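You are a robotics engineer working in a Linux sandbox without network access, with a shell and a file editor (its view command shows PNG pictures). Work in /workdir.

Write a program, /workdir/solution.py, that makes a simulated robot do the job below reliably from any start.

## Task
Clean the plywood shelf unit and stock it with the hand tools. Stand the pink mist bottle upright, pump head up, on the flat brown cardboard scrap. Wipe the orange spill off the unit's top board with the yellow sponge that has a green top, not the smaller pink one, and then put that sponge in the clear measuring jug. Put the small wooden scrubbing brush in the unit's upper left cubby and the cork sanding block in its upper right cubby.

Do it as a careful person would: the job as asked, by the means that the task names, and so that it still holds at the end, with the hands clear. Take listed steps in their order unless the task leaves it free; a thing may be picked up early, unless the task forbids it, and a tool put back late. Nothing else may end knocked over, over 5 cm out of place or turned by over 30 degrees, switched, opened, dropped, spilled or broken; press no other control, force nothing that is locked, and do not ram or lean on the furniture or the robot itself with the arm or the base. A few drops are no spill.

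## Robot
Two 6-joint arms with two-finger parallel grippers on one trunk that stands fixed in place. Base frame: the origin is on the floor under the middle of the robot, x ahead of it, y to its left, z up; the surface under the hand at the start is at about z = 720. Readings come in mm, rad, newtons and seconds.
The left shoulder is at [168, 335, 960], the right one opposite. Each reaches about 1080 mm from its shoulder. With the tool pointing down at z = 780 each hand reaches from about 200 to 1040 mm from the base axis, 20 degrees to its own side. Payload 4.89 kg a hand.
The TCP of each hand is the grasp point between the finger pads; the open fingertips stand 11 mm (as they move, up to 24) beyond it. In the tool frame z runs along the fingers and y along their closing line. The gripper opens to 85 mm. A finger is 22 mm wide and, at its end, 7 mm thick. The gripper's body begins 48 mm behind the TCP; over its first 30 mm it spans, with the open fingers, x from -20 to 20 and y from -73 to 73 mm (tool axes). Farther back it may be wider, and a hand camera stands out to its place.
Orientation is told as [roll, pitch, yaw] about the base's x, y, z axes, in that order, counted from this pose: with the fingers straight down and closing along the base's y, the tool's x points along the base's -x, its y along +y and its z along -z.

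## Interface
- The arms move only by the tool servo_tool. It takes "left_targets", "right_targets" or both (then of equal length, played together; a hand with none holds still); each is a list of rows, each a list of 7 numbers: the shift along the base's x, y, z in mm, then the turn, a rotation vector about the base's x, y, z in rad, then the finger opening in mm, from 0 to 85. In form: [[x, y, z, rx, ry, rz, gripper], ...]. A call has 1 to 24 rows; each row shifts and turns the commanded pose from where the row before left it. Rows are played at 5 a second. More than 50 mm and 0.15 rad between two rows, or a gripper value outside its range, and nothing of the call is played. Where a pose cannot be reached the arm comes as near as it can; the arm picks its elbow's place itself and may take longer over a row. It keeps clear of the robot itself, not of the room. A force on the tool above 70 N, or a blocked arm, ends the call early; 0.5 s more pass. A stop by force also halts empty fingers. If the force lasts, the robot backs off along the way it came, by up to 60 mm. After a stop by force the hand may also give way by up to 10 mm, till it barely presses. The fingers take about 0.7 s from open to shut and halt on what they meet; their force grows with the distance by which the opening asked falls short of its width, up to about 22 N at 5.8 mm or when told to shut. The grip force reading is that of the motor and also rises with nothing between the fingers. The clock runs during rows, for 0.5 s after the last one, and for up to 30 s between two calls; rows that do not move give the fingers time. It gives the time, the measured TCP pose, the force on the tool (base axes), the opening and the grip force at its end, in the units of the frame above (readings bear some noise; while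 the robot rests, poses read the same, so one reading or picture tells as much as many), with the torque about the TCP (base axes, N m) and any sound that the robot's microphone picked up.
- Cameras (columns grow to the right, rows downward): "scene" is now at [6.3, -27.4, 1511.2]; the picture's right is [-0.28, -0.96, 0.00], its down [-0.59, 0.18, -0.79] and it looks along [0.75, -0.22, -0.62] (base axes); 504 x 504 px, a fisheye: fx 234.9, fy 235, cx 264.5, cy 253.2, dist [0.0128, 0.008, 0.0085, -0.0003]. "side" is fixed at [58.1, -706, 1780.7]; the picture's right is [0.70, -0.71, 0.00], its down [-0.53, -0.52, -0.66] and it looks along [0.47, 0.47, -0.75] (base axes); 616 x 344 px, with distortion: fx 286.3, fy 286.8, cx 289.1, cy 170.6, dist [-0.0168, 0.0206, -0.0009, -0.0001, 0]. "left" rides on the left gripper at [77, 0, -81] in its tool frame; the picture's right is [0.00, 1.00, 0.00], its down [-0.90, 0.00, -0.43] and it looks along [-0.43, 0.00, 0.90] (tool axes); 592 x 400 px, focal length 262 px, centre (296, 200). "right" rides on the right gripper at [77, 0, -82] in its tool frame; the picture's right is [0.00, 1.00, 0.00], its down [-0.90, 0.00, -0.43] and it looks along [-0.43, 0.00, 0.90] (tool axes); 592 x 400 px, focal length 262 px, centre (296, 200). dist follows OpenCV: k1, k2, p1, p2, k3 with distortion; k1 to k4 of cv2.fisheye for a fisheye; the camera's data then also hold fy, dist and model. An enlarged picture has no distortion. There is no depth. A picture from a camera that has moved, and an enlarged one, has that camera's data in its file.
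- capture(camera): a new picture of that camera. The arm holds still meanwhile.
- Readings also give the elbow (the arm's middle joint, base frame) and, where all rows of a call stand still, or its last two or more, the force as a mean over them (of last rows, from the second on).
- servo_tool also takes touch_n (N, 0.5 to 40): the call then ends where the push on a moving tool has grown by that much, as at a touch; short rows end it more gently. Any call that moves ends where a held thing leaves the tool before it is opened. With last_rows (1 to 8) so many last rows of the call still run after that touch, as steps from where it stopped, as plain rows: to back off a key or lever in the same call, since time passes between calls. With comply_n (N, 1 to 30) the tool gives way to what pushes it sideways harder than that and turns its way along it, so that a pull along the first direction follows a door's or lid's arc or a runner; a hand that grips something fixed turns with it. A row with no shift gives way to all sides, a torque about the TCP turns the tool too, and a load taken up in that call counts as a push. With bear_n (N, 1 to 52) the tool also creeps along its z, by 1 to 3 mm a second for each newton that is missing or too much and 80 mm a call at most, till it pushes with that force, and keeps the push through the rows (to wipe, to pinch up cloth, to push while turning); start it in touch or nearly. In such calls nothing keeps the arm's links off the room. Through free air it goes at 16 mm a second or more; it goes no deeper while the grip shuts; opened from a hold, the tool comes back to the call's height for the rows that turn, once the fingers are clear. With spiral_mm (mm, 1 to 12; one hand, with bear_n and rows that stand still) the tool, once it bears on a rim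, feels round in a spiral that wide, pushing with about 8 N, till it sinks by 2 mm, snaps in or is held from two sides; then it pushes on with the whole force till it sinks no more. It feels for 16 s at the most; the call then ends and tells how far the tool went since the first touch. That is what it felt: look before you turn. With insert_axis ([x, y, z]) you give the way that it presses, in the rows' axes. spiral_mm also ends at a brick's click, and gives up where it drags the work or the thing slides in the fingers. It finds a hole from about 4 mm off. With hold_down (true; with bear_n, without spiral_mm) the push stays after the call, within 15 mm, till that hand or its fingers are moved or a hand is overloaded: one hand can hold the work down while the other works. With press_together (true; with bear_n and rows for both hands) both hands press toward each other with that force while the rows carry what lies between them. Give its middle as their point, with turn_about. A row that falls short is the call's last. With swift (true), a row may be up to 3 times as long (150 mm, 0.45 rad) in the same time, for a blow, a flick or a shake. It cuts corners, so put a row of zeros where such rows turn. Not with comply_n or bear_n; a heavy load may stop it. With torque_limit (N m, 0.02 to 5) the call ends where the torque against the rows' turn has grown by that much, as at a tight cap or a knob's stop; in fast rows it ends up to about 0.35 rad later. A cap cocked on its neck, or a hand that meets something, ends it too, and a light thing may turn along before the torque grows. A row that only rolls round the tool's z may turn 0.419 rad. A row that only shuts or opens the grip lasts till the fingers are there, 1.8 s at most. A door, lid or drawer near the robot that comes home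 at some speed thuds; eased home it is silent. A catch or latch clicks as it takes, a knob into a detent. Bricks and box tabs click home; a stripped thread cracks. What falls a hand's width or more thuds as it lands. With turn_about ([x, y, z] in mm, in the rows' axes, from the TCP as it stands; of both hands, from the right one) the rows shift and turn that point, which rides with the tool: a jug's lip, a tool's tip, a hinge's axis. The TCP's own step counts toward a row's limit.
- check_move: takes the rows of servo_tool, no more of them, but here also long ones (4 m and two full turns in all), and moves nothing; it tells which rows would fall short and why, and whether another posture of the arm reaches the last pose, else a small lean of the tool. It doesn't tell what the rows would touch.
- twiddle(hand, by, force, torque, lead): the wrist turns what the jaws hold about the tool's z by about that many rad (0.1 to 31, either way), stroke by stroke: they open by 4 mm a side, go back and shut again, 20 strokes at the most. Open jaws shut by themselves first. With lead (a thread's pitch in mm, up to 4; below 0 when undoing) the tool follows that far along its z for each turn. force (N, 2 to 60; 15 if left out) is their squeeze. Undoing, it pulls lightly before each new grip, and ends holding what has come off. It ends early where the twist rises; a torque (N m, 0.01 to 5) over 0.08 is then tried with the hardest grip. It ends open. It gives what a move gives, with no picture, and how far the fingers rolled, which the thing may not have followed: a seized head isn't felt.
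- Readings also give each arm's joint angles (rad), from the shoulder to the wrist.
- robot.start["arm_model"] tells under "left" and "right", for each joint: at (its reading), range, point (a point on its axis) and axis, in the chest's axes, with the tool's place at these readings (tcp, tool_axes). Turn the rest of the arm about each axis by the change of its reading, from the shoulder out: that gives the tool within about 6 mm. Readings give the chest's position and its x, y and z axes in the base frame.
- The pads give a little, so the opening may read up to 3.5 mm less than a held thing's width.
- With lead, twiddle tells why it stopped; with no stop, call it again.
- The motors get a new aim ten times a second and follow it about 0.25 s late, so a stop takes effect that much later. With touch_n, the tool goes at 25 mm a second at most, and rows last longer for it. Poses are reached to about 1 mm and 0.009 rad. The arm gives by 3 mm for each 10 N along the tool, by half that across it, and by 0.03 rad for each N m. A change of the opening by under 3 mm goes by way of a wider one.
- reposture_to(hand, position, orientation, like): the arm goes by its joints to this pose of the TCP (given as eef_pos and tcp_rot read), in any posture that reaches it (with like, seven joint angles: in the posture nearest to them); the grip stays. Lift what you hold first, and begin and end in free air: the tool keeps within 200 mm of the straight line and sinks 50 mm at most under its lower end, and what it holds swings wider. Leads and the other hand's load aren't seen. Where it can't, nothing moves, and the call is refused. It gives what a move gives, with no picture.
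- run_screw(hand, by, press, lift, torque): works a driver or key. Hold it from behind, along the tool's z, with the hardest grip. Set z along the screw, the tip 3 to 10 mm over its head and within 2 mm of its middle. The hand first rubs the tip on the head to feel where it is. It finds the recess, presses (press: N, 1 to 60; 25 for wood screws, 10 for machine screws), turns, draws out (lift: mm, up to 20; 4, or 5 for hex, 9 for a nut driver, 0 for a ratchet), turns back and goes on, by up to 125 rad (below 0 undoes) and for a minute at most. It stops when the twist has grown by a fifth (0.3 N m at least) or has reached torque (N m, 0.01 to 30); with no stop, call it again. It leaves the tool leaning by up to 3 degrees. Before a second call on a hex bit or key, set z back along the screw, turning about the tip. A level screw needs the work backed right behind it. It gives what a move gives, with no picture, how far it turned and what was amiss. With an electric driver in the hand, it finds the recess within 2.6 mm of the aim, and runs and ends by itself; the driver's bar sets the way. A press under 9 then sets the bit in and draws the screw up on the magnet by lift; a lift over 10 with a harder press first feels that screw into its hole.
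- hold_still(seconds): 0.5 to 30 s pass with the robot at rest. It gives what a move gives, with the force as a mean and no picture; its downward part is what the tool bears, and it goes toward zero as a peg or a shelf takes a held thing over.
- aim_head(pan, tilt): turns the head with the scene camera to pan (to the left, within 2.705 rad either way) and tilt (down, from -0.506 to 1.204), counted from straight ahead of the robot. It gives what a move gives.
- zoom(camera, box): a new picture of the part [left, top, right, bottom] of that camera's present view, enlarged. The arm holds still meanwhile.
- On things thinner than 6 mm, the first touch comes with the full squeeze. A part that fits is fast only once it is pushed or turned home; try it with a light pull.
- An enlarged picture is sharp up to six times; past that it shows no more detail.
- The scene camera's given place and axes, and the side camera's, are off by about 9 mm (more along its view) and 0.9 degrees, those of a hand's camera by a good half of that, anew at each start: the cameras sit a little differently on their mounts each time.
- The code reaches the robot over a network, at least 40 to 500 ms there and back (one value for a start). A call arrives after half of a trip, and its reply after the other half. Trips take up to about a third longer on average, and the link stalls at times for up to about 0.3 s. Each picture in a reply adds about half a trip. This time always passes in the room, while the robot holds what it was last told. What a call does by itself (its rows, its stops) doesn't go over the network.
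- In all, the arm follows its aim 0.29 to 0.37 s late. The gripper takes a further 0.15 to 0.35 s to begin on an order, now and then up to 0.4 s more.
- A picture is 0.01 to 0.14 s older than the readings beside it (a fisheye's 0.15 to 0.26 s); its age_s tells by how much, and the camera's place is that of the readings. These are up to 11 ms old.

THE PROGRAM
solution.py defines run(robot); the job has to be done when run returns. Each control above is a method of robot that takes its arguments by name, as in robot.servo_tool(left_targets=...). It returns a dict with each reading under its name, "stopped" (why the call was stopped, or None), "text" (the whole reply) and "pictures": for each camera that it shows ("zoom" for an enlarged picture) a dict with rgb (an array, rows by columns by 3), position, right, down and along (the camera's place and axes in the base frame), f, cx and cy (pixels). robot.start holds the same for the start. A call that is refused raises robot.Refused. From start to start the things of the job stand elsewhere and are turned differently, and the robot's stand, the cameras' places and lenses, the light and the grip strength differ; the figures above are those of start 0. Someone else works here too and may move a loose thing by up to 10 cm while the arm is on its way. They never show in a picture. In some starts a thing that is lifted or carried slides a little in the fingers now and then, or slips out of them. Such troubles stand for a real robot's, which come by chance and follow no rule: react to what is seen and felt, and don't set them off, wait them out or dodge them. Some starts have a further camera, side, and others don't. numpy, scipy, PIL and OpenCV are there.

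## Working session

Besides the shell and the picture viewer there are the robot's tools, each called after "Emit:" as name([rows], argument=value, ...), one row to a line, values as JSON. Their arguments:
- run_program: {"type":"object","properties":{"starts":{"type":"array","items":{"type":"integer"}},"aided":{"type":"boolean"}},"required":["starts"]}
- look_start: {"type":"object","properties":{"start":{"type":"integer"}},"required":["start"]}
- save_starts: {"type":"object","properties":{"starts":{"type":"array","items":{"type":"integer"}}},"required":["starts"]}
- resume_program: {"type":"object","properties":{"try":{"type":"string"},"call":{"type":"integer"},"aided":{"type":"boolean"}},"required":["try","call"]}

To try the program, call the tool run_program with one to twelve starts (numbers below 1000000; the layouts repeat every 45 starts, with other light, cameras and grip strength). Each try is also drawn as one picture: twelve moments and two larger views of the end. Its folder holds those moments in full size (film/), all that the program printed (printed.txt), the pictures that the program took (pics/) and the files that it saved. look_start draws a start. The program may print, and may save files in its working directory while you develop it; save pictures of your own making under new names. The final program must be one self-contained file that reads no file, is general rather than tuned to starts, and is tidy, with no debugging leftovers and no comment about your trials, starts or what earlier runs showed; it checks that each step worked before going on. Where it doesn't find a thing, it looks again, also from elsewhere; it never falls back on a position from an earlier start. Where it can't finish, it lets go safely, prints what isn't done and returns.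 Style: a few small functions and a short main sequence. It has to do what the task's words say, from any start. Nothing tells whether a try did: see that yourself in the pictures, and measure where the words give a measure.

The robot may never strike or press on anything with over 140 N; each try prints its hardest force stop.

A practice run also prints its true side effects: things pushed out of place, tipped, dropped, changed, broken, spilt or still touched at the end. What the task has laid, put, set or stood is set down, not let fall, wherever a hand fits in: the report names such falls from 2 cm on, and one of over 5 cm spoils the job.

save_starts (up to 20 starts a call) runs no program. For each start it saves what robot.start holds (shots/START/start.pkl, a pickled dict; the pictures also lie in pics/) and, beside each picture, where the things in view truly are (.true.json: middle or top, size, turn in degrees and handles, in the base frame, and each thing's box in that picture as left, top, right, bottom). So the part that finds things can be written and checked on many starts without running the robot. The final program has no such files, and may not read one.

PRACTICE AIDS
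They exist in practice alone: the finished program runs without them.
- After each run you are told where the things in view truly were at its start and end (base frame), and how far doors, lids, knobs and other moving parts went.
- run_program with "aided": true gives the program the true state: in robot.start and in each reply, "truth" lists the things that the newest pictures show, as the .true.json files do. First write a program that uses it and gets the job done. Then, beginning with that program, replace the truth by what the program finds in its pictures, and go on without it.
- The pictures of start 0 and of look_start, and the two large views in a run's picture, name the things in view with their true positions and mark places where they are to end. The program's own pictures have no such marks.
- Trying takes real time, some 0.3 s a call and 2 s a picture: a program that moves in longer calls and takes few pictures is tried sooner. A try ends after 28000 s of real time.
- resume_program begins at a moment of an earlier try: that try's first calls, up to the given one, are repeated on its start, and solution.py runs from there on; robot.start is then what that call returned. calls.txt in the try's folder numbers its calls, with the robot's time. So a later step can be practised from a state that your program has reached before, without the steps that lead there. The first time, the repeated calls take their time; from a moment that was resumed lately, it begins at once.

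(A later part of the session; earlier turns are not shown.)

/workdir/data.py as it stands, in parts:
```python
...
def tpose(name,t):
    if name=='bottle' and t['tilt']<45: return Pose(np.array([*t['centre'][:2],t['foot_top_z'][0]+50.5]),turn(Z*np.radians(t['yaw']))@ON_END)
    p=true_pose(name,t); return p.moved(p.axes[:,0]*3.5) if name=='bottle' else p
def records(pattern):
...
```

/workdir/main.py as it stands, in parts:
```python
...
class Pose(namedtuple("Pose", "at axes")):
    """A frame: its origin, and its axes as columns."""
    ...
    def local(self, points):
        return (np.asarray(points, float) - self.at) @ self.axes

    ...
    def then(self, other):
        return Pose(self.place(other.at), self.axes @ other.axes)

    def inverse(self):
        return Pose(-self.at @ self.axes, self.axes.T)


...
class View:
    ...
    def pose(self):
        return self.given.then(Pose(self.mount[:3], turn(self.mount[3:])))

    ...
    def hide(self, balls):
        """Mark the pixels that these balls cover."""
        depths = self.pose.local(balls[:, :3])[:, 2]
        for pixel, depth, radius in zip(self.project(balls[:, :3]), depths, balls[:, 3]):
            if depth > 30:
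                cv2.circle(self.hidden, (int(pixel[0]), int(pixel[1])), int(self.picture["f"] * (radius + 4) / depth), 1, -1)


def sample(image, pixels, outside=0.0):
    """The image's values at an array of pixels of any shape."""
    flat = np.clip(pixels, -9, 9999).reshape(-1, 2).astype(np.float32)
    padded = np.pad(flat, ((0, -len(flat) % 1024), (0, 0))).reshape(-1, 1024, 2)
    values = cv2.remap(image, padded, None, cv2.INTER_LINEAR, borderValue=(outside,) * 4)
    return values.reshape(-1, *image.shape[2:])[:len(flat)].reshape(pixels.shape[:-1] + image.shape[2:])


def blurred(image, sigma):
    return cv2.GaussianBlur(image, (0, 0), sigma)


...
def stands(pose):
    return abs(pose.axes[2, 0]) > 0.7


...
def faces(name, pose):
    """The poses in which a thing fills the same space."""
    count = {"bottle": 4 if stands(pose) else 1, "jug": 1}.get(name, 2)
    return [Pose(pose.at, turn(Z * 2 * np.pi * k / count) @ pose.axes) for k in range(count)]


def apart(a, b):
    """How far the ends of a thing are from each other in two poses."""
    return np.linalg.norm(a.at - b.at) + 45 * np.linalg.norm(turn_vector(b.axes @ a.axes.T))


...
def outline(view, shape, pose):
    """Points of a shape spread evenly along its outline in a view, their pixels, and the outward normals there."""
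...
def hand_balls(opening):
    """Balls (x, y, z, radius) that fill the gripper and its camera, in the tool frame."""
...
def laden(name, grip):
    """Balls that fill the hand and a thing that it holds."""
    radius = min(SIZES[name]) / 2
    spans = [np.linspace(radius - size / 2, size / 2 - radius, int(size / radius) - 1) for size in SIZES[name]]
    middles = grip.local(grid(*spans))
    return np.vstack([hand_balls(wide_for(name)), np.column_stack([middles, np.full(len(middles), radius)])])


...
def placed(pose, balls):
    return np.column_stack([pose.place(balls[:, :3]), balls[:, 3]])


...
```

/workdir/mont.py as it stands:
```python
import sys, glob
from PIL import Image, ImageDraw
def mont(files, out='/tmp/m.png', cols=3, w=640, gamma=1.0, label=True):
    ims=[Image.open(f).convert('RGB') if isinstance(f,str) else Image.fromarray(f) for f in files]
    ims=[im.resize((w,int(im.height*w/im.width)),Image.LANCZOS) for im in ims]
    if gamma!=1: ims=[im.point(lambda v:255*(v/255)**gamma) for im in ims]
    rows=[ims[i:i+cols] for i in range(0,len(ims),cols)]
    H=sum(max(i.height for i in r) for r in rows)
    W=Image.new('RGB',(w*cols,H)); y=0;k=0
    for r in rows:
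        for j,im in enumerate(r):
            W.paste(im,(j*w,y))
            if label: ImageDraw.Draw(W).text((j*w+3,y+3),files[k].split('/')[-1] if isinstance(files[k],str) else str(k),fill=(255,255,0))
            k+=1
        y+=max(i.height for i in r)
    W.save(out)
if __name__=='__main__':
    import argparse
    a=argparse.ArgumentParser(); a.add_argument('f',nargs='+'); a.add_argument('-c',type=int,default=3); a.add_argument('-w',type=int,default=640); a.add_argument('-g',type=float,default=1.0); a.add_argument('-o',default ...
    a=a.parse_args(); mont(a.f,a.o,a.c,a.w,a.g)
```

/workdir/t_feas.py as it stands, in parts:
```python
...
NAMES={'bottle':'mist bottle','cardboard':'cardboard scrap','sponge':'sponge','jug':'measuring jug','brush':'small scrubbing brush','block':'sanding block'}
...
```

Emit:
run_program(starts=[47,53,54,55,57,58,59,60], aided=true)

```text
start 47: the program ran to its end; ended at 88 s after 51 calls; force stops 0; side effects: sponge was laid on the spill, not wiped over it; picture: runs/018_start47/film.png
truly, at the start (base frame, mm): mist bottle middle [969.0, 131.0, 966.0], turned -91.0 degrees; cardboard scrap middle [725.0, 279.0, 722.0], turned 157.0 degrees; sponge middle [563.0, -127.0, 736.0]; measuring jug middle [534.0, -506.0, 792.0], turned -106.0 degrees; small scrubbing brush middle [620.0, 92.0, 737.0], turned -112.0 degrees; upper left cubby top [1040.0, 87.0, 949.0], turned -90.0 degrees; sanding block middle [415.0, -26.0, 735.0], turned 163.0 degrees; upper right cubby top [1040.0, -116.0, 949.0], turned -90.0 degrees
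truly, at the end (base frame, mm): mist bottle middle [969.0, 131.0, 966.0], turned -91.0 degrees; cardboard scrap middle [725.0, 279.0, 722.0], turned 157.0 degrees; sponge middle [563.0, -127.0, 736.0]; measuring jug middle [534.0, -506.0, 792.0], turned -106.0 degrees; small scrubbing brush middle [620.0, 92.0, 737.0], turned -112.0 degrees; upper left cubby top [1040.0, 87.0, 949.0], turned -90.0 degrees; sanding block middle [415.0, -26.0, 735.0], turned 163.0 degrees; upper right cubby top [1040.0, -116.0, 949.0], turned -90.0 degrees; tin of wax middle [655.0, -680.0, 740.0], turned -90.0 degrees; spray cleaner trigger middle [825.0, -700.0, 900.0], turned to -0.0 degrees (shut 0.0, open 20.0); polishing cloth middle [805.0, -489.0, 721.0], its own corners [[667.0, -530.0, 721.0], [670.0, -532.0, 723.0], [832.0, -353.0, 723.0], [830.0, -352.0, 721.0]], 52% lying open; waxing sponge middle [650.0, -790.0, 735.0]
truly, parts that move: mist button slides from 0 (shut) to 5 (open) mm: -0 at the start, -0 to -0 on the way, -0 at the end; plywood drawer slides from 0 (shut) to 190 (open) mm: 0 at the start, 0 to 0 on the way, 0 at the end; spray cleaner trigger turns from 0 (shut) to 20 (open) degrees: -0 at the start, -0 to -0 on the way, -0 at the end

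start 53: the program ran to its end; ended at 95 s after 51 calls; force stops 0; side effects: sponge was laid on the spill, not wiped over it; picture: runs/018_start53/film.png
truly, at the start (base frame, mm): mist bottle middle [919.0, 131.0, 966.0], turned -91.0 degrees; cardboard scrap middle [466.0, 412.0, 722.0], turned -146.0 degrees; sponge middle [505.0, -237.0, 736.0]; measuring jug middle [450.0, -456.0, 792.0], turned -49.0 degrees; small scrubbing brush middle [487.0, 59.0, 737.0], turned -136.0 degrees; upper left cubby top [990.0, 87.0, 949.0], turned -90.0 degrees; sanding block middle [428.0, -64.0, 735.0], turned -109.0 degrees; upper right cubby top [990.0, -116.0, 949.0], turned -90.0 degrees
truly, at the end (base frame, mm): mist bottle middle [919.0, 131.0, 966.0], turned -91.0 degrees; cardboard scrap middle [466.0, 412.0, 722.0], turned -146.0 degrees; sponge middle [505.0, -237.0, 736.0]; measuring jug middle [450.0, -456.0, 792.0], turned -49.0 degrees; small scrubbing brush middle [487.0, 59.0, 737.0], turned -136.0 degrees; upper left cubby top [990.0, 87.0, 949.0], turned -90.0 degrees; sanding block middle [428.0, -64.0, 735.0], turned -109.0 degrees; upper right cubby top [990.0, -116.0, 949.0], turned -90.0 degrees; tin of wax middle [605.0, -680.0, 740.0], turned -90.0 degrees
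truly, parts that move: mist button slides from 0 (shut) to 5 (open) mm: -0 at the start, -0 to -0 on the way, -0 at the end; plywood drawer slides from 0 (shut) to 190 (open) mm: 0 at the start, 0 to 0 on the way, 0 at the end

start 54: the program ran to its end; ended at 102 s after 51 calls; force stops 0; side effects: sponge was laid on the spill, not wiped over it; picture: runs/018_start54/film.png
truly, at the start (base frame, mm): mist bottle middle [969.0, 131.0, 966.0], turned -91.0 degrees; cardboard scrap middle [688.0, 177.0, 722.0], turned -179.0 degrees; sponge middle [439.0, -322.0, 736.0]; measuring jug middle [428.0, -520.0, 792.0], turned -120.0 degrees; small scrubbing brush middle [402.0, 90.0, 737.0], turned 1.0 degrees; upper left cubby top [1040.0, 87.0, 949.0], turned -90.0 degrees; sanding block middle [583.0, -5.0, 735.0], turned -134.0 degrees; upper right cubby top [1040.0, -116.0, 949.0], turned -90.0 degrees
truly, at the end (base frame, mm): mist bottle middle [969.0, 131.0, 966.0], turned -91.0 degrees; cardboard scrap middle [688.0, 177.0, 722.0], turned -179.0 degrees; sponge middle [439.0, -322.0, 736.0]; measuring jug middle [428.0, -520.0, 792.0], turned -120.0 degrees; small scrubbing brush middle [402.0, 90.0, 737.0], turned 1.0 degrees; upper left cubby top [1040.0, 87.0, 949.0], turned -90.0 degrees; sanding block middle [583.0, -5.0, 735.0], turned -134.0 degrees; upper right cubby top [1040.0, -116.0, 949.0], turned -90.0 degrees; tin of wax middle [655.0, -680.0, 740.0], turned -90.0 degrees
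truly, parts that move: mist button slides from 0 (shut) to 5 (open) mm: -0 at the start, -0 to -0 on the way, -0 at the end; plywood drawer slides from 0 (shut) to 190 (open) mm: 0 at the start, 0 to 0 on the way, 0 at the end

start 55: the program ran to its end; ended at 102 s after 51 calls; force stops 0; side effects: sponge was laid on the spill, not wiped over it; picture: runs/018_start55/film.png
truly, at the start (base frame, mm): mist bottle middle [969.0, 131.0, 966.0], turned -91.0 degrees; cardboard scrap middle [751.0, 265.0, 722.0], turned 95.0 degrees; sponge middle [651.0, -131.0, 736.0]; measuring jug middle [482.0, -518.0, 792.0], turned 142.0 degrees; small scrubbing brush middle [452.0, 23.0, 737.0], turned -133.0 degrees; upper left cubby top [1040.0, 87.0, 949.0], turned -90.0 degrees; sanding block middle [463.0, -162.0, 735.0], turned -60.0 degrees; upper right cubby top [1040.0, -116.0, 949.0], turned -90.0 degrees
truly, at the end (base frame, mm): mist bottle middle [969.0, 131.0, 966.0], turned -91.0 degrees; cardboard scrap middle [751.0, 265.0, 722.0], turned 95.0 degrees; sponge middle [651.0, -131.0, 736.0]; measuring jug middle [482.0, -518.0, 792.0], turned 142.0 degrees; small scrubbing brush middle [452.0, 23.0, 737.0], turned -133.0 degrees; upper left cubby top [1040.0, 87.0, 949.0], turned -90.0 degrees; sanding block middle [463.0, -162.0, 735.0], turned -60.0 degrees; upper right cubby top [1040.0, -116.0, 949.0], turned -90.0 degrees; tin of wax middle [655.0, -680.0, 740.0], turned -90.0 degrees; waxing sponge middle [650.0, -790.0, 735.0]; spray cleaner trigger middle [825.0, -700.0, 900.0], turned to -0.0 degrees (shut 0.0, open 20.0)
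truly, parts that move: mist button slides from 0 (shut) to 5 (open) mm: -0 at the start, -0 to -0 on the way, -0 at the end; plywood drawer slides from 0 (shut) to 190 (open) mm: 0 at the start, 0 to 0 on the way, 0 at the end; spray cleaner trigger turns from 0 (shut) to 20 (open) degrees: -0 at the start, -0 to -0 on the way, -0 at the end

start 57: the program ran to its end; ended at 76 s after 45 calls; force stops 0; side effects: sponge was laid on the spill, not wiped over it; picture: runs/018_start57/film.png
truly, at the start (base frame, mm): mist bottle middle [919.0, 181.0, 966.0], turned -91.0 degrees; cardboard scrap middle [524.0, 238.0, 722.0], turned -72.0 degrees; sponge middle [433.0, -268.0, 736.0]; measuring jug middle [398.0, -503.0, 792.0], turned 53.0 degrees; small scrubbing brush middle [577.0, 122.0, 737.0], turned 128.0 degrees; upper left cubby top [990.0, 137.0, 949.0], turned -90.0 degrees; sanding block middle [417.0, -36.0, 735.0], turned 17.0 degrees; upper right cubby top [990.0, -66.0, 949.0], turned -90.0 degrees
truly, at the end (base frame, mm): mist bottle middle [919.0, 181.0, 966.0], turned -91.0 degrees; cardboard scrap middle [524.0, 238.0, 722.0], turned -72.0 degrees; sponge middle [433.0, -268.0, 736.0]; measuring jug middle [398.0, -503.0, 792.0], turned 53.0 degrees; small scrubbing brush middle [577.0, 122.0, 737.0], turned 128.0 degrees; upper left cubby top [990.0, 137.0, 949.0], turned -90.0 degrees; sanding block middle [417.0, -36.0, 735.0], turned 17.0 degrees; upper right cubby top [990.0, -66.0, 949.0], turned -90.0 degrees; tin of wax middle [605.0, -630.0, 740.0], turned -90.0 degrees; waxing sponge middle [600.0, -740.0, 735.0]; spray cleaner trigger middle [775.0, -650.0, 900.0], turned to -0.0 degrees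 (shut 0.0, open 20.0)
truly, parts that move: mist button slides from 0 (shut) to 5 (open) mm: -0 at the start, -0 to -0 on the way, -0 at the end; plywood drawer slides from 0 (shut) to 190 (open) mm: 0 at the start, 0 to 0 on the way, 0 at the end; spray cleaner trigger turns from 0 (shut) to 20 (open) degrees: -0 at the start, -0 to -0 on the way, -0 at the end

start 58: the program ran to its end; ended at 82 s after 48 calls; force stops 0; side effects: sponge was laid on the spill, not wiped over it; picture: runs/018_start58/film.png
truly, at the start (base frame, mm): mist bottle middle [805.0, 707.0, 966.0], turned -46.0 degrees; cardboard scrap middle [580.0, 536.0, 722.0], turned -91.0 degrees; sponge middle [730.0, 164.0, 736.0]; measuring jug middle [882.0, 233.0, 792.0], turned -44.0 degrees; small scrubbing brush middle [468.0, 404.0, 737.0], turned 160.0 degrees; upper left cubby top [886.0, 726.0, 949.0], turned -45.0 degrees; sanding block middle [550.0, 273.0, 735.0], turned -66.0 degrees; upper right cubby top [1030.0, 583.0, 949.0], turned -45.0 degrees
truly, at the end (base frame, mm): mist bottle middle [805.0, 707.0, 966.0], turned -46.0 degrees; cardboard scrap middle [580.0, 536.0, 722.0], turned -91.0 degrees; sponge middle [730.0, 164.0, 736.0]; measuring jug middle [882.0, 233.0, 792.0], turned -44.0 degrees; small scrubbing brush middle [468.0, 404.0, 737.0], turned 160.0 degrees; upper left cubby top [886.0, 726.0, 949.0], turned -45.0 degrees; sanding block middle [550.0, 273.0, 735.0], turned -66.0 degrees; upper right cubby top [1030.0, 583.0, 949.0], turned -45.0 degrees; polishing cloth middle [1127.0, 152.0, 721.0], its own corners [[1058.0, 26.0, 721.0], [1063.0, 27.0, 723.0], [1049.0, 268.0, 723.0], [1048.0, 267.0, 721.0]], 52%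 lying open; striped rag middle [950.0, 558.0, 755.0], its own corners [[867.0, 537.0, 731.0], [1014.0, 484.0, 739.0], [948.0, 560.0, 739.0], [855.0, 588.0, 739.0]], 27% lying open
truly, parts that move: mist button slides from 0 (shut) to 5 (open) mm: -0 at the start, -0 to -0 on the way, -0 at the end; plywood drawer slides from 0 (shut) to 190 (open) mm: 0 at the start, 0 to 0 on the way, 0 at the end

start 59: the program ran to its end; ended at 79 s after 45 calls; force stops 0; side effects: sponge was laid on the spill, not wiped over it; picture: runs/018_start59/film.png
truly, at the start (base frame, mm): mist bottle middle [919.0, 181.0, 966.0], turned -91.0 degrees; cardboard scrap middle [559.0, 310.0, 722.0], turned -32.0 degrees; sponge middle [486.0, -155.0, 736.0]; measuring jug middle [385.0, -356.0, 792.0], turned -32.0 degrees; small scrubbing brush middle [525.0, 142.0, 737.0], turned -144.0 degrees; upper left cubby top [990.0, 137.0, 949.0], turned -90.0 degrees; sanding block middle [526.0, 1.0, 735.0], turned 145.0 degrees; upper right cubby top [990.0, -66.0, 949.0], turned -90.0 degrees
truly, at the end (base frame, mm): mist bottle middle [919.0, 181.0, 966.0], turned -91.0 degrees; cardboard scrap middle [559.0, 310.0, 722.0], turned -32.0 degrees; sponge middle [486.0, -155.0, 736.0]; measuring jug middle [385.0, -356.0, 792.0], turned -32.0 degrees; small scrubbing brush middle [525.0, 142.0, 737.0], turned -144.0 degrees; upper left cubby top [990.0, 137.0, 949.0], turned -90.0 degrees; sanding block middle [526.0, 1.0, 735.0], turned 145.0 degrees; upper right cubby top [990.0, -66.0, 949.0], turned -90.0 degrees
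truly, parts that move: mist button slides from 0 (shut) to 5 (open) mm: -0 at the start, -0 to -0 on the way, -0 at the end; plywood drawer slides from 0 (shut) to 190 (open) mm: 0 at the start, 0 to 0 on the way, 0 at the end

start 60: the program ran to its end; ended at 81 s after 48 calls; force stops 0; side effects: sponge was laid on the spill, not wiped over it; picture: runs/018_start60/film.png
truly, at the start (base frame, mm): mist bottle middle [663.0, 778.0, 966.0], turned -46.0 degrees; cardboard scrap middle [353.0, 504.0, 722.0], turned 21.0 degrees; sponge middle [525.0, 220.0, 736.0]; measuring jug middle [683.0, -10.0, 792.0], turned -119.0 degrees; small scrubbing brush middle [480.0, 397.0, 737.0], turned -13.0 degrees; upper left cubby top [744.0, 797.0, 949.0], turned -45.0 degrees; sanding block middle [602.0, 336.0, 735.0], turned 108.0 degrees; upper right cubby top [888.0, 654.0, 949.0], turned -45.0 degrees
truly, at the end (base frame, mm): mist bottle middle [663.0, 778.0, 966.0], turned -46.0 degrees; cardboard scrap middle [353.0, 504.0, 722.0], turned 21.0 degrees; sponge middle [525.0, 220.0, 736.0]; measuring jug middle [683.0, -10.0, 792.0], turned -119.0 degrees; small scrubbing brush middle [480.0, 397.0, 737.0], turned -13.0 degrees; upper left cubby top [744.0, 797.0, 949.0], turned -45.0 degrees; sanding block middle [602.0, 336.0, 735.0], turned 108.0 degrees; upper right cubby top [888.0, 654.0, 949.0], turned -45.0 degrees; tin of wax middle [1015.0, -17.0, 740.0], turned -45.0 degrees
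truly, parts that move: mist button slides from 0 (shut) to 5 (open) mm: -0 at the start, -0 to -0 on the way, -0 at the end; plywood drawer slides from 0 (shut) to 190 (open) mm: 0 at the start, 0 to 0 on the way, 0 at the end
```

```bash
cd /workdir && cat > /tmp/a.py <<'E'
import sys; sys.path.insert(0,'/workdir')
from data import *
from mont import mont
R=list(records('018_*'))
ims=[]
for tag in ('cubbyL','board','tableR','jug'):
    ims+=[x['pic']['rgb'] for x in R if x['tag']==tag][:8]
mont(ims,cols=4,w=440)
print([(x['id'],x['tag'],x['cam'][0]) for x in R][:14], len(R))
E
python -W ignore /tmp/a.py
```

```text
[('018/47:0', 'cubbyL', 'l'), ('018/47:1', 'board', 'r'), ('018/47:2', 'tableL', 'l'), ('018/47:3', 'tableM', 'r'), ('018/47:4', 'tableR', 'r'), ('018/47:5', 'jug', 'r'), ('018/53:0', 'cubbyL', 'l'), ('018/53:1', 'board', 'r'), ('018/53:2', 'tableL', 'l'), ('018/53:3', 'tableM', 'r'), ('018/53:4', 'tableR', 'r'), ('018/53:5', 'jug', 'r'), ('018/54:0', 'cubbyL', 'l'), ('018/54:1', 'board', 'r')] 48
```

View /tmp/m.png

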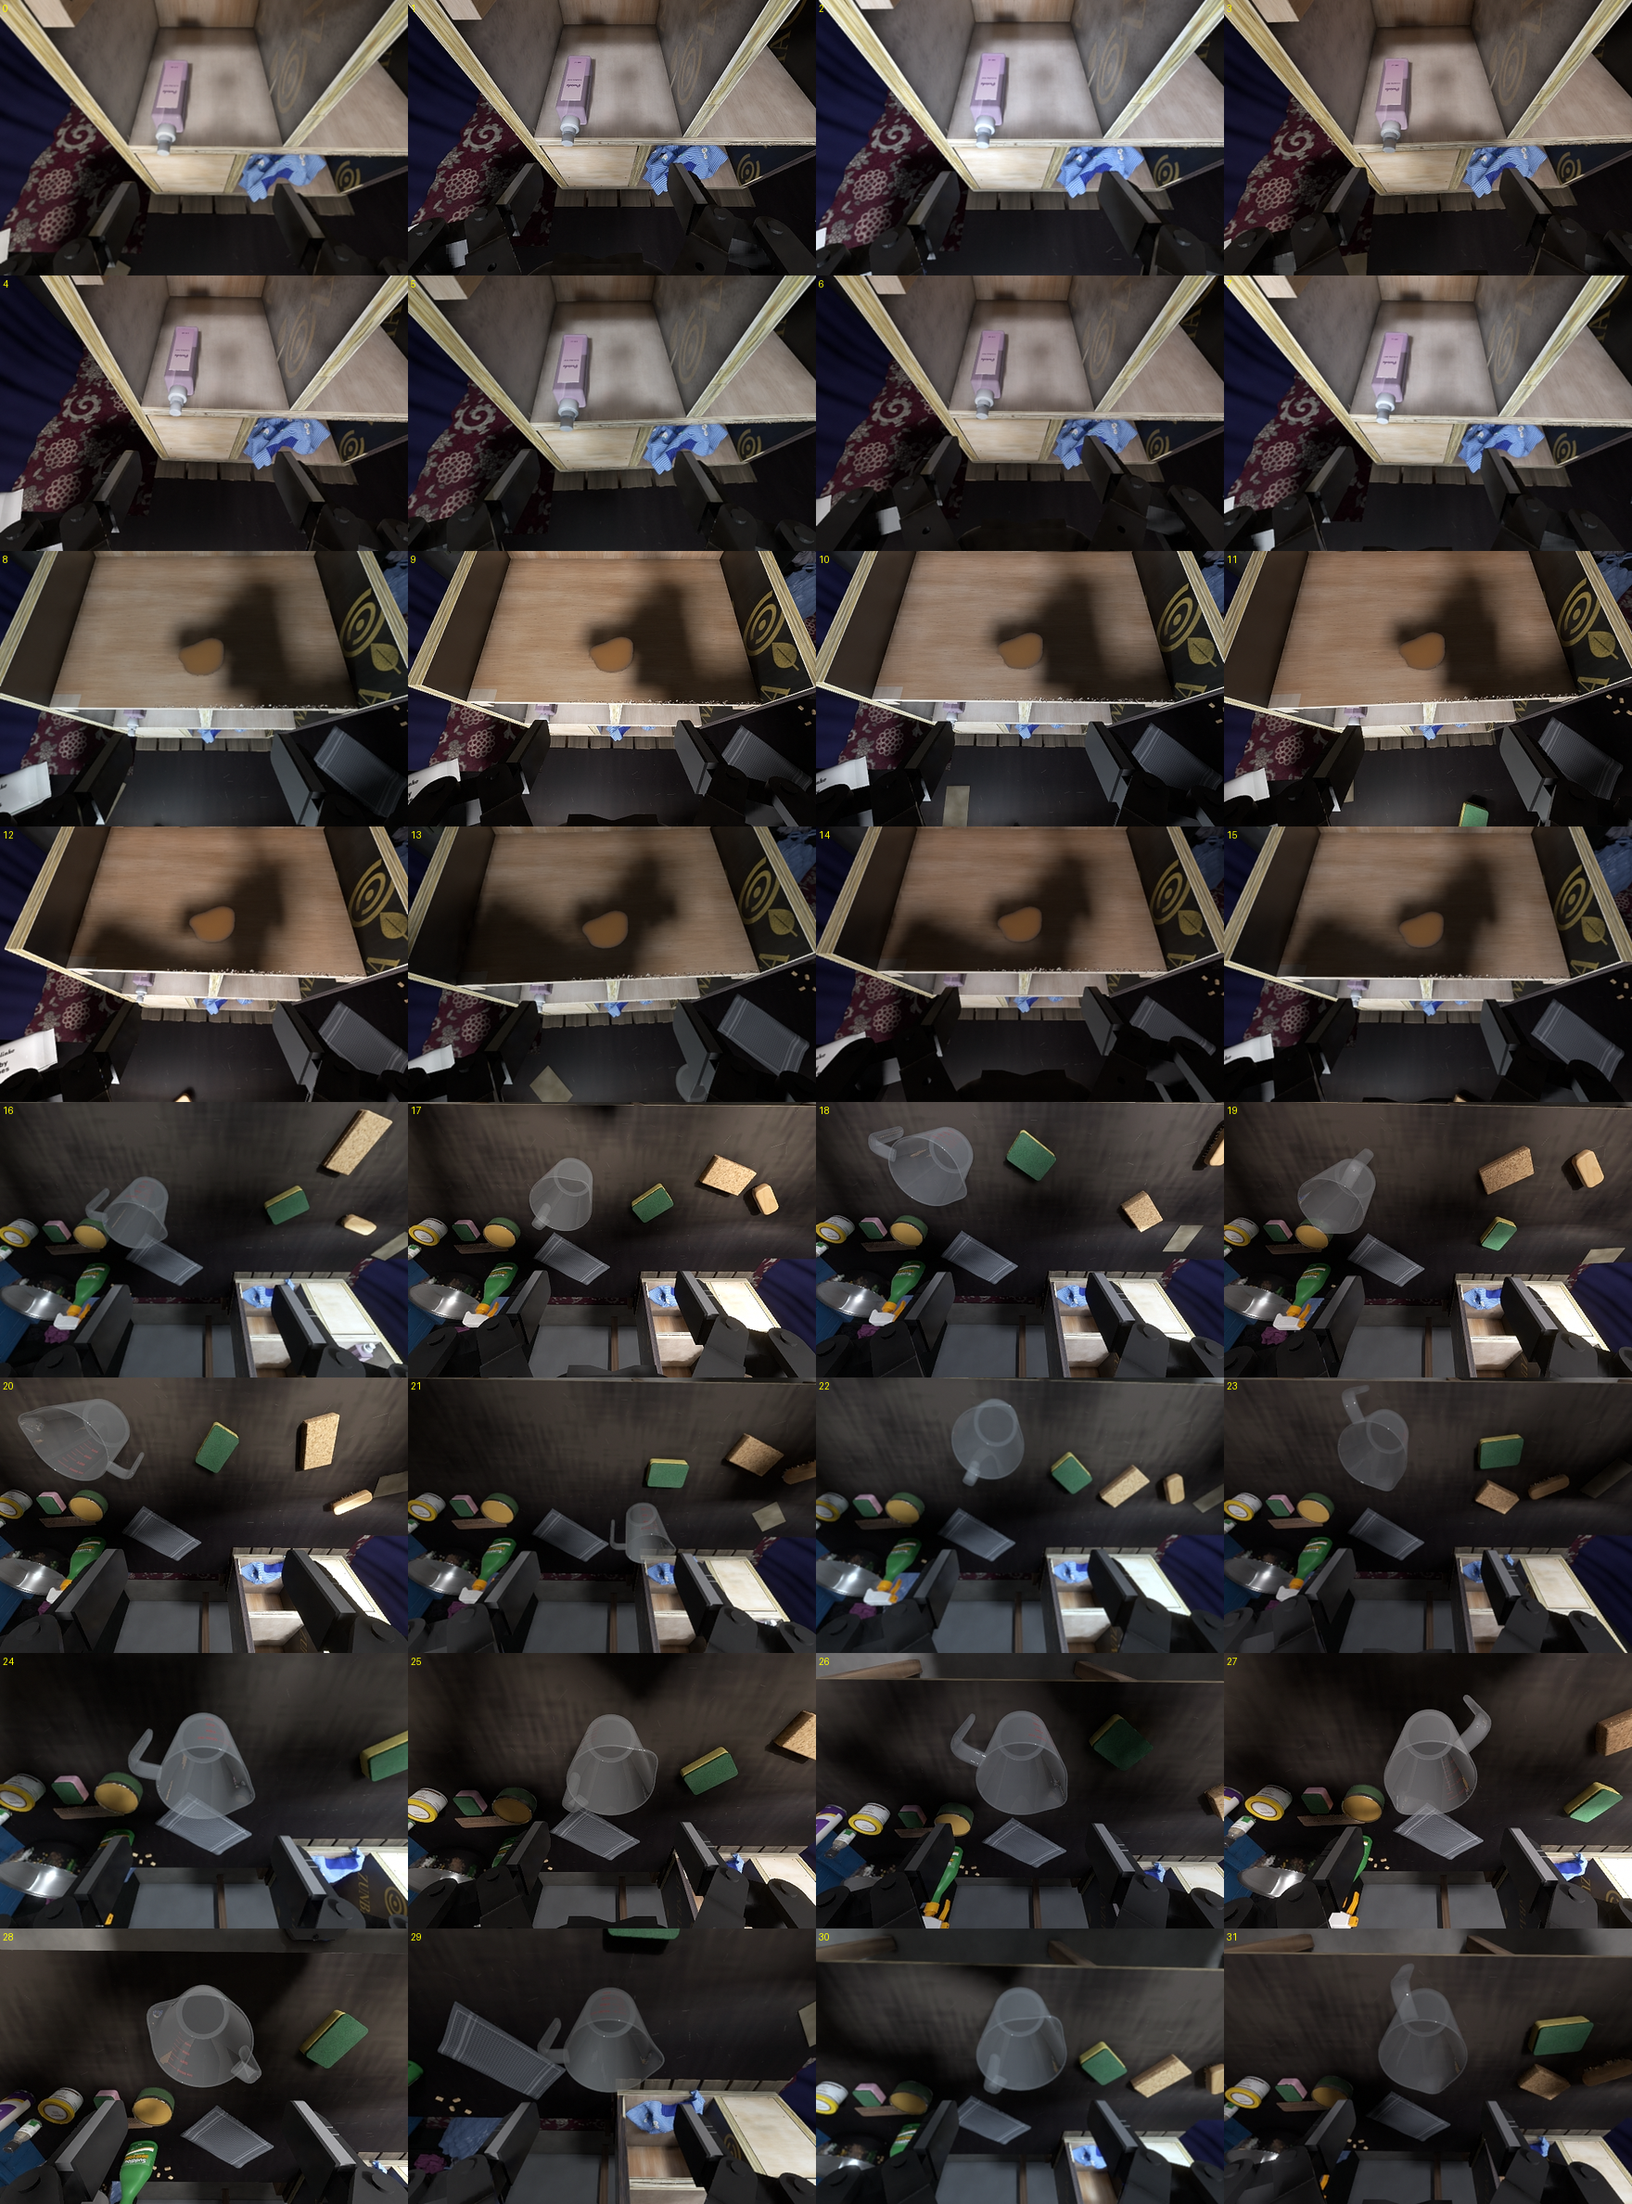

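```bash
cd /workdir && cat > t_data.py <<'E'
"""all recorded views with true poses, cached"""
from data import *
import os
class C: pass
def hand_of(x):
    v=x['view']
    if 'arms' in x:
        j,p,o=x['arms'][x['cam']=='right']; tool=Pose(*p); balls=hand_balls(int(round(o)))
        if x['held']: balls=np.vstack([balls,laden(x['held'][0],Pose(*x['held'][1]))[len(balls):]])
    else:
        ax=np.array([[0,1,0],[-.9,0,-.43],[-.43,0,.9]]).T; tool=v.given.then(Pose(CAMERA,ax).inverse()); balls=hand_balls(85)
    return tool,balls
def everything(patterns=('009_*','01[23678]_*')):
    out=[]
    for pat in patterns:
        for x in records(pat):
            if not x['asked']: continue
            tool,balls=hand_of(x); x['view'].hide(placed(tool,balls)); x['tool']=tool
            T=x.get('alltruth') or x['truth']; x['poses']={}
            for k,n in NAMES.items():
                t=T.get(n)
                if t and not (x['held'] and x['held'][0]==k):
                    if k!='bottle' and t.get('tilt',0)>20: continue
                    if k=='sponge' and t['centre'][2]>745: continue
                    if k=='bottle' and 10<t['tilt']<80: continue
                    x['poses'][k]=tpose(k,t)
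            c=C(); c.unit=x['unit']; c.things={}; x['cell']=c
            x['survey']=x['asked'][0][1] is None
            out.append(x)
    return out
def err(name,p,q):
    if name=='jug': return np.linalg.norm(p.at-q.at)
    if name=='bottle' and stands(p)!=stands(q): return 99
    return min(apart(q,f) for f in faces(name,p))
E
cat > /tmp/a.py <<'E'
import sys; sys.path.insert(0,'/workdir')
from t_data import *
E=everything(); print(len(E))
M=np.array([[1/3,1/3,1/3],[1,-1,0],[0,1,-1]],np.float32)
import collections; S=collections.defaultdict(list)
for x in E:
    v=x['view']; L=(np.log(blurred(v.rgb,.8)+6)@M.T).astype(np.float32); L[v.hidden>0]=np.nan
    for k,q in x['poses'].items():
        asked=any(a[0]==k for a in x['asked'])
        if not asked or v.pose.local(q.at)[2]<100: continue
        _,px,nr=outline(v,SHAPES[k],q)
        inside=sample(L,px.mean(0)+0.6*(px-px.mean(0)),np.nan); out=sample(L,px+4*nr,np.nan); st=inside-out
        ok=np.isfinite(st).all(1)
        if ok.mean()<.9: continue
        if k=='bottle' and q.at[2]>900 and x.get('tag') not in ('cubbyL',) and x['survey']: continue
        key=k+('_shelf' if q.at[2]>900 else '')+('' if x['survey'] else '_close')
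        S[key].append(np.r_[np.median(st[ok],0),np.median(inside[ok],0)])
for k in sorted(S):
    a=np.array(S[k]); print('%-20s n=%3d'%(k,len(a)),' | '.join('%5.2f %5.2f %5.2f %5.2f %5.2f'%tuple(np.percentile(a[:,i],[0,5,50,95,100])) for i in range(3)), ' abs', ' | '.join('%5.2f %5.2f'%tuple(np.percentile(a[:,i],[2,98])) for i in (4,5)))
E
python -W ignore /tmp/a.py
```

```text
Traceback (most recent call last):
  File "/tmp/a.py", line 3, in <module>
    E=everything(); print(len(E))
  File "/workdir/t_data.py", line 22, in everything
    if t and not (x['held'] and x['held'][0]==k):
                  ~^^^^^^^^
KeyError: 'held'
```

```bash
cd /workdir && sed -i "s/if not x\['asked'\]: continue/if not x['asked']: continue\n            x.setdefault('held',None)/" t_data.py && python -W ignore /tmp/a.py
```

```text
295
block                n= 68  0.01  0.98  1.24  1.67  1.78 | -0.04  0.01  0.06  0.10  0.12 |  0.00  0.15  0.20  0.27  0.30  abs  0.08  0.30 |  0.21  0.40
block_close          n= 12 -0.33 -0.19  0.76  1.52  1.56 | -0.00  0.00  0.10  0.16  0.17 | -0.00  0.08  0.22  0.29  0.29  abs  0.10  0.31 |  0.28  0.54
block_shelf_close    n=  4  0.29  0.29  0.31  0.32  0.32 |  0.05  0.05  0.05  0.06  0.06 |  0.16  0.16  0.16  0.17  0.17  abs  0.15  0.17 |  0.26  0.32
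bottle_close         n=  7  0.86  0.86  0.98  1.27  1.36 | -0.03 -0.02 -0.01 -0.00 -0.00 | -0.30 -0.29 -0.26 -0.16 -0.13  abs  0.06  0.21 | -0.14 -0.04
bottle_shelf         n=  8  0.07  0.07  0.09  0.10  0.10 |  0.08  0.08  0.08  0.09  0.09 | -0.17 -0.17 -0.16 -0.16 -0.16  abs  0.11  0.17 | -0.19 -0.11
bottle_shelf_close   n= 35  0.08  0.18  0.42  0.93  1.16 | -0.24 -0.20 -0.06 -0.01  0.02 | -0.29 -0.26 -0.16 -0.12 -0.10  abs -0.03  0.13 | -0.17  0.04
brush                n= 66 -0.00  1.04  1.29  1.56  1.83 | -0.04  0.00  0.06  0.09  0.11 |  0.00  0.17  0.24  0.29  0.31  abs  0.11  0.32 |  0.24  0.42
brush_close          n= 41 -0.41 -0.20  0.35  1.45  1.53 | -0.08 -0.01  0.07  0.25  0.43 | -0.01  0.01  0.18  0.34  0.42  abs -0.43  0.43 |  0.20  0.70
brush_shelf_close    n=  5  0.17  0.17  0.26  0.28  0.29 |  0.08  0.09  0.10  0.12  0.13 |  0.22  0.22  0.23  0.25  0.25  abs  0.15  0.23 |  0.25  0.37
cardboard            n= 60  0.23  0.30  0.57  1.06  1.18 | -0.04 -0.04 -0.02 -0.01  0.03 |  0.08  0.09  0.13  0.19  0.21  abs  0.04  0.19 |  0.10  0.25
cardboard_close      n=  5  0.29  0.29  0.38  0.75  0.77 | -0.02 -0.01 -0.01 -0.00  0.00 |  0.10  0.10  0.11  0.15  0.15  abs  0.09  0.13 |  0.09  0.20
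jug                  n= 31  0.06  0.29  0.65  1.18  1.38 | -0.15 -0.13 -0.10 -0.02  0.00 | -0.11 -0.09 -0.07  0.00  0.03  abs -0.06  0.07 | -0.06  0.06
sponge               n= 65 -0.01  0.51  0.79  1.33  1.51 | -0.63 -0.56 -0.51 -0.43  0.00 | -0.03  0.16  0.22  0.34  0.42  abs -0.46 -0.29 |  0.04  0.38
sponge_close         n= 25  0.42  0.43  0.83  1.59  1.97 | -0.55 -0.51 -0.48 -0.43 -0.43 |  0.13  0.14  0.23  0.29  0.30  abs -0.41 -0.30 |  0.22  0.38
```

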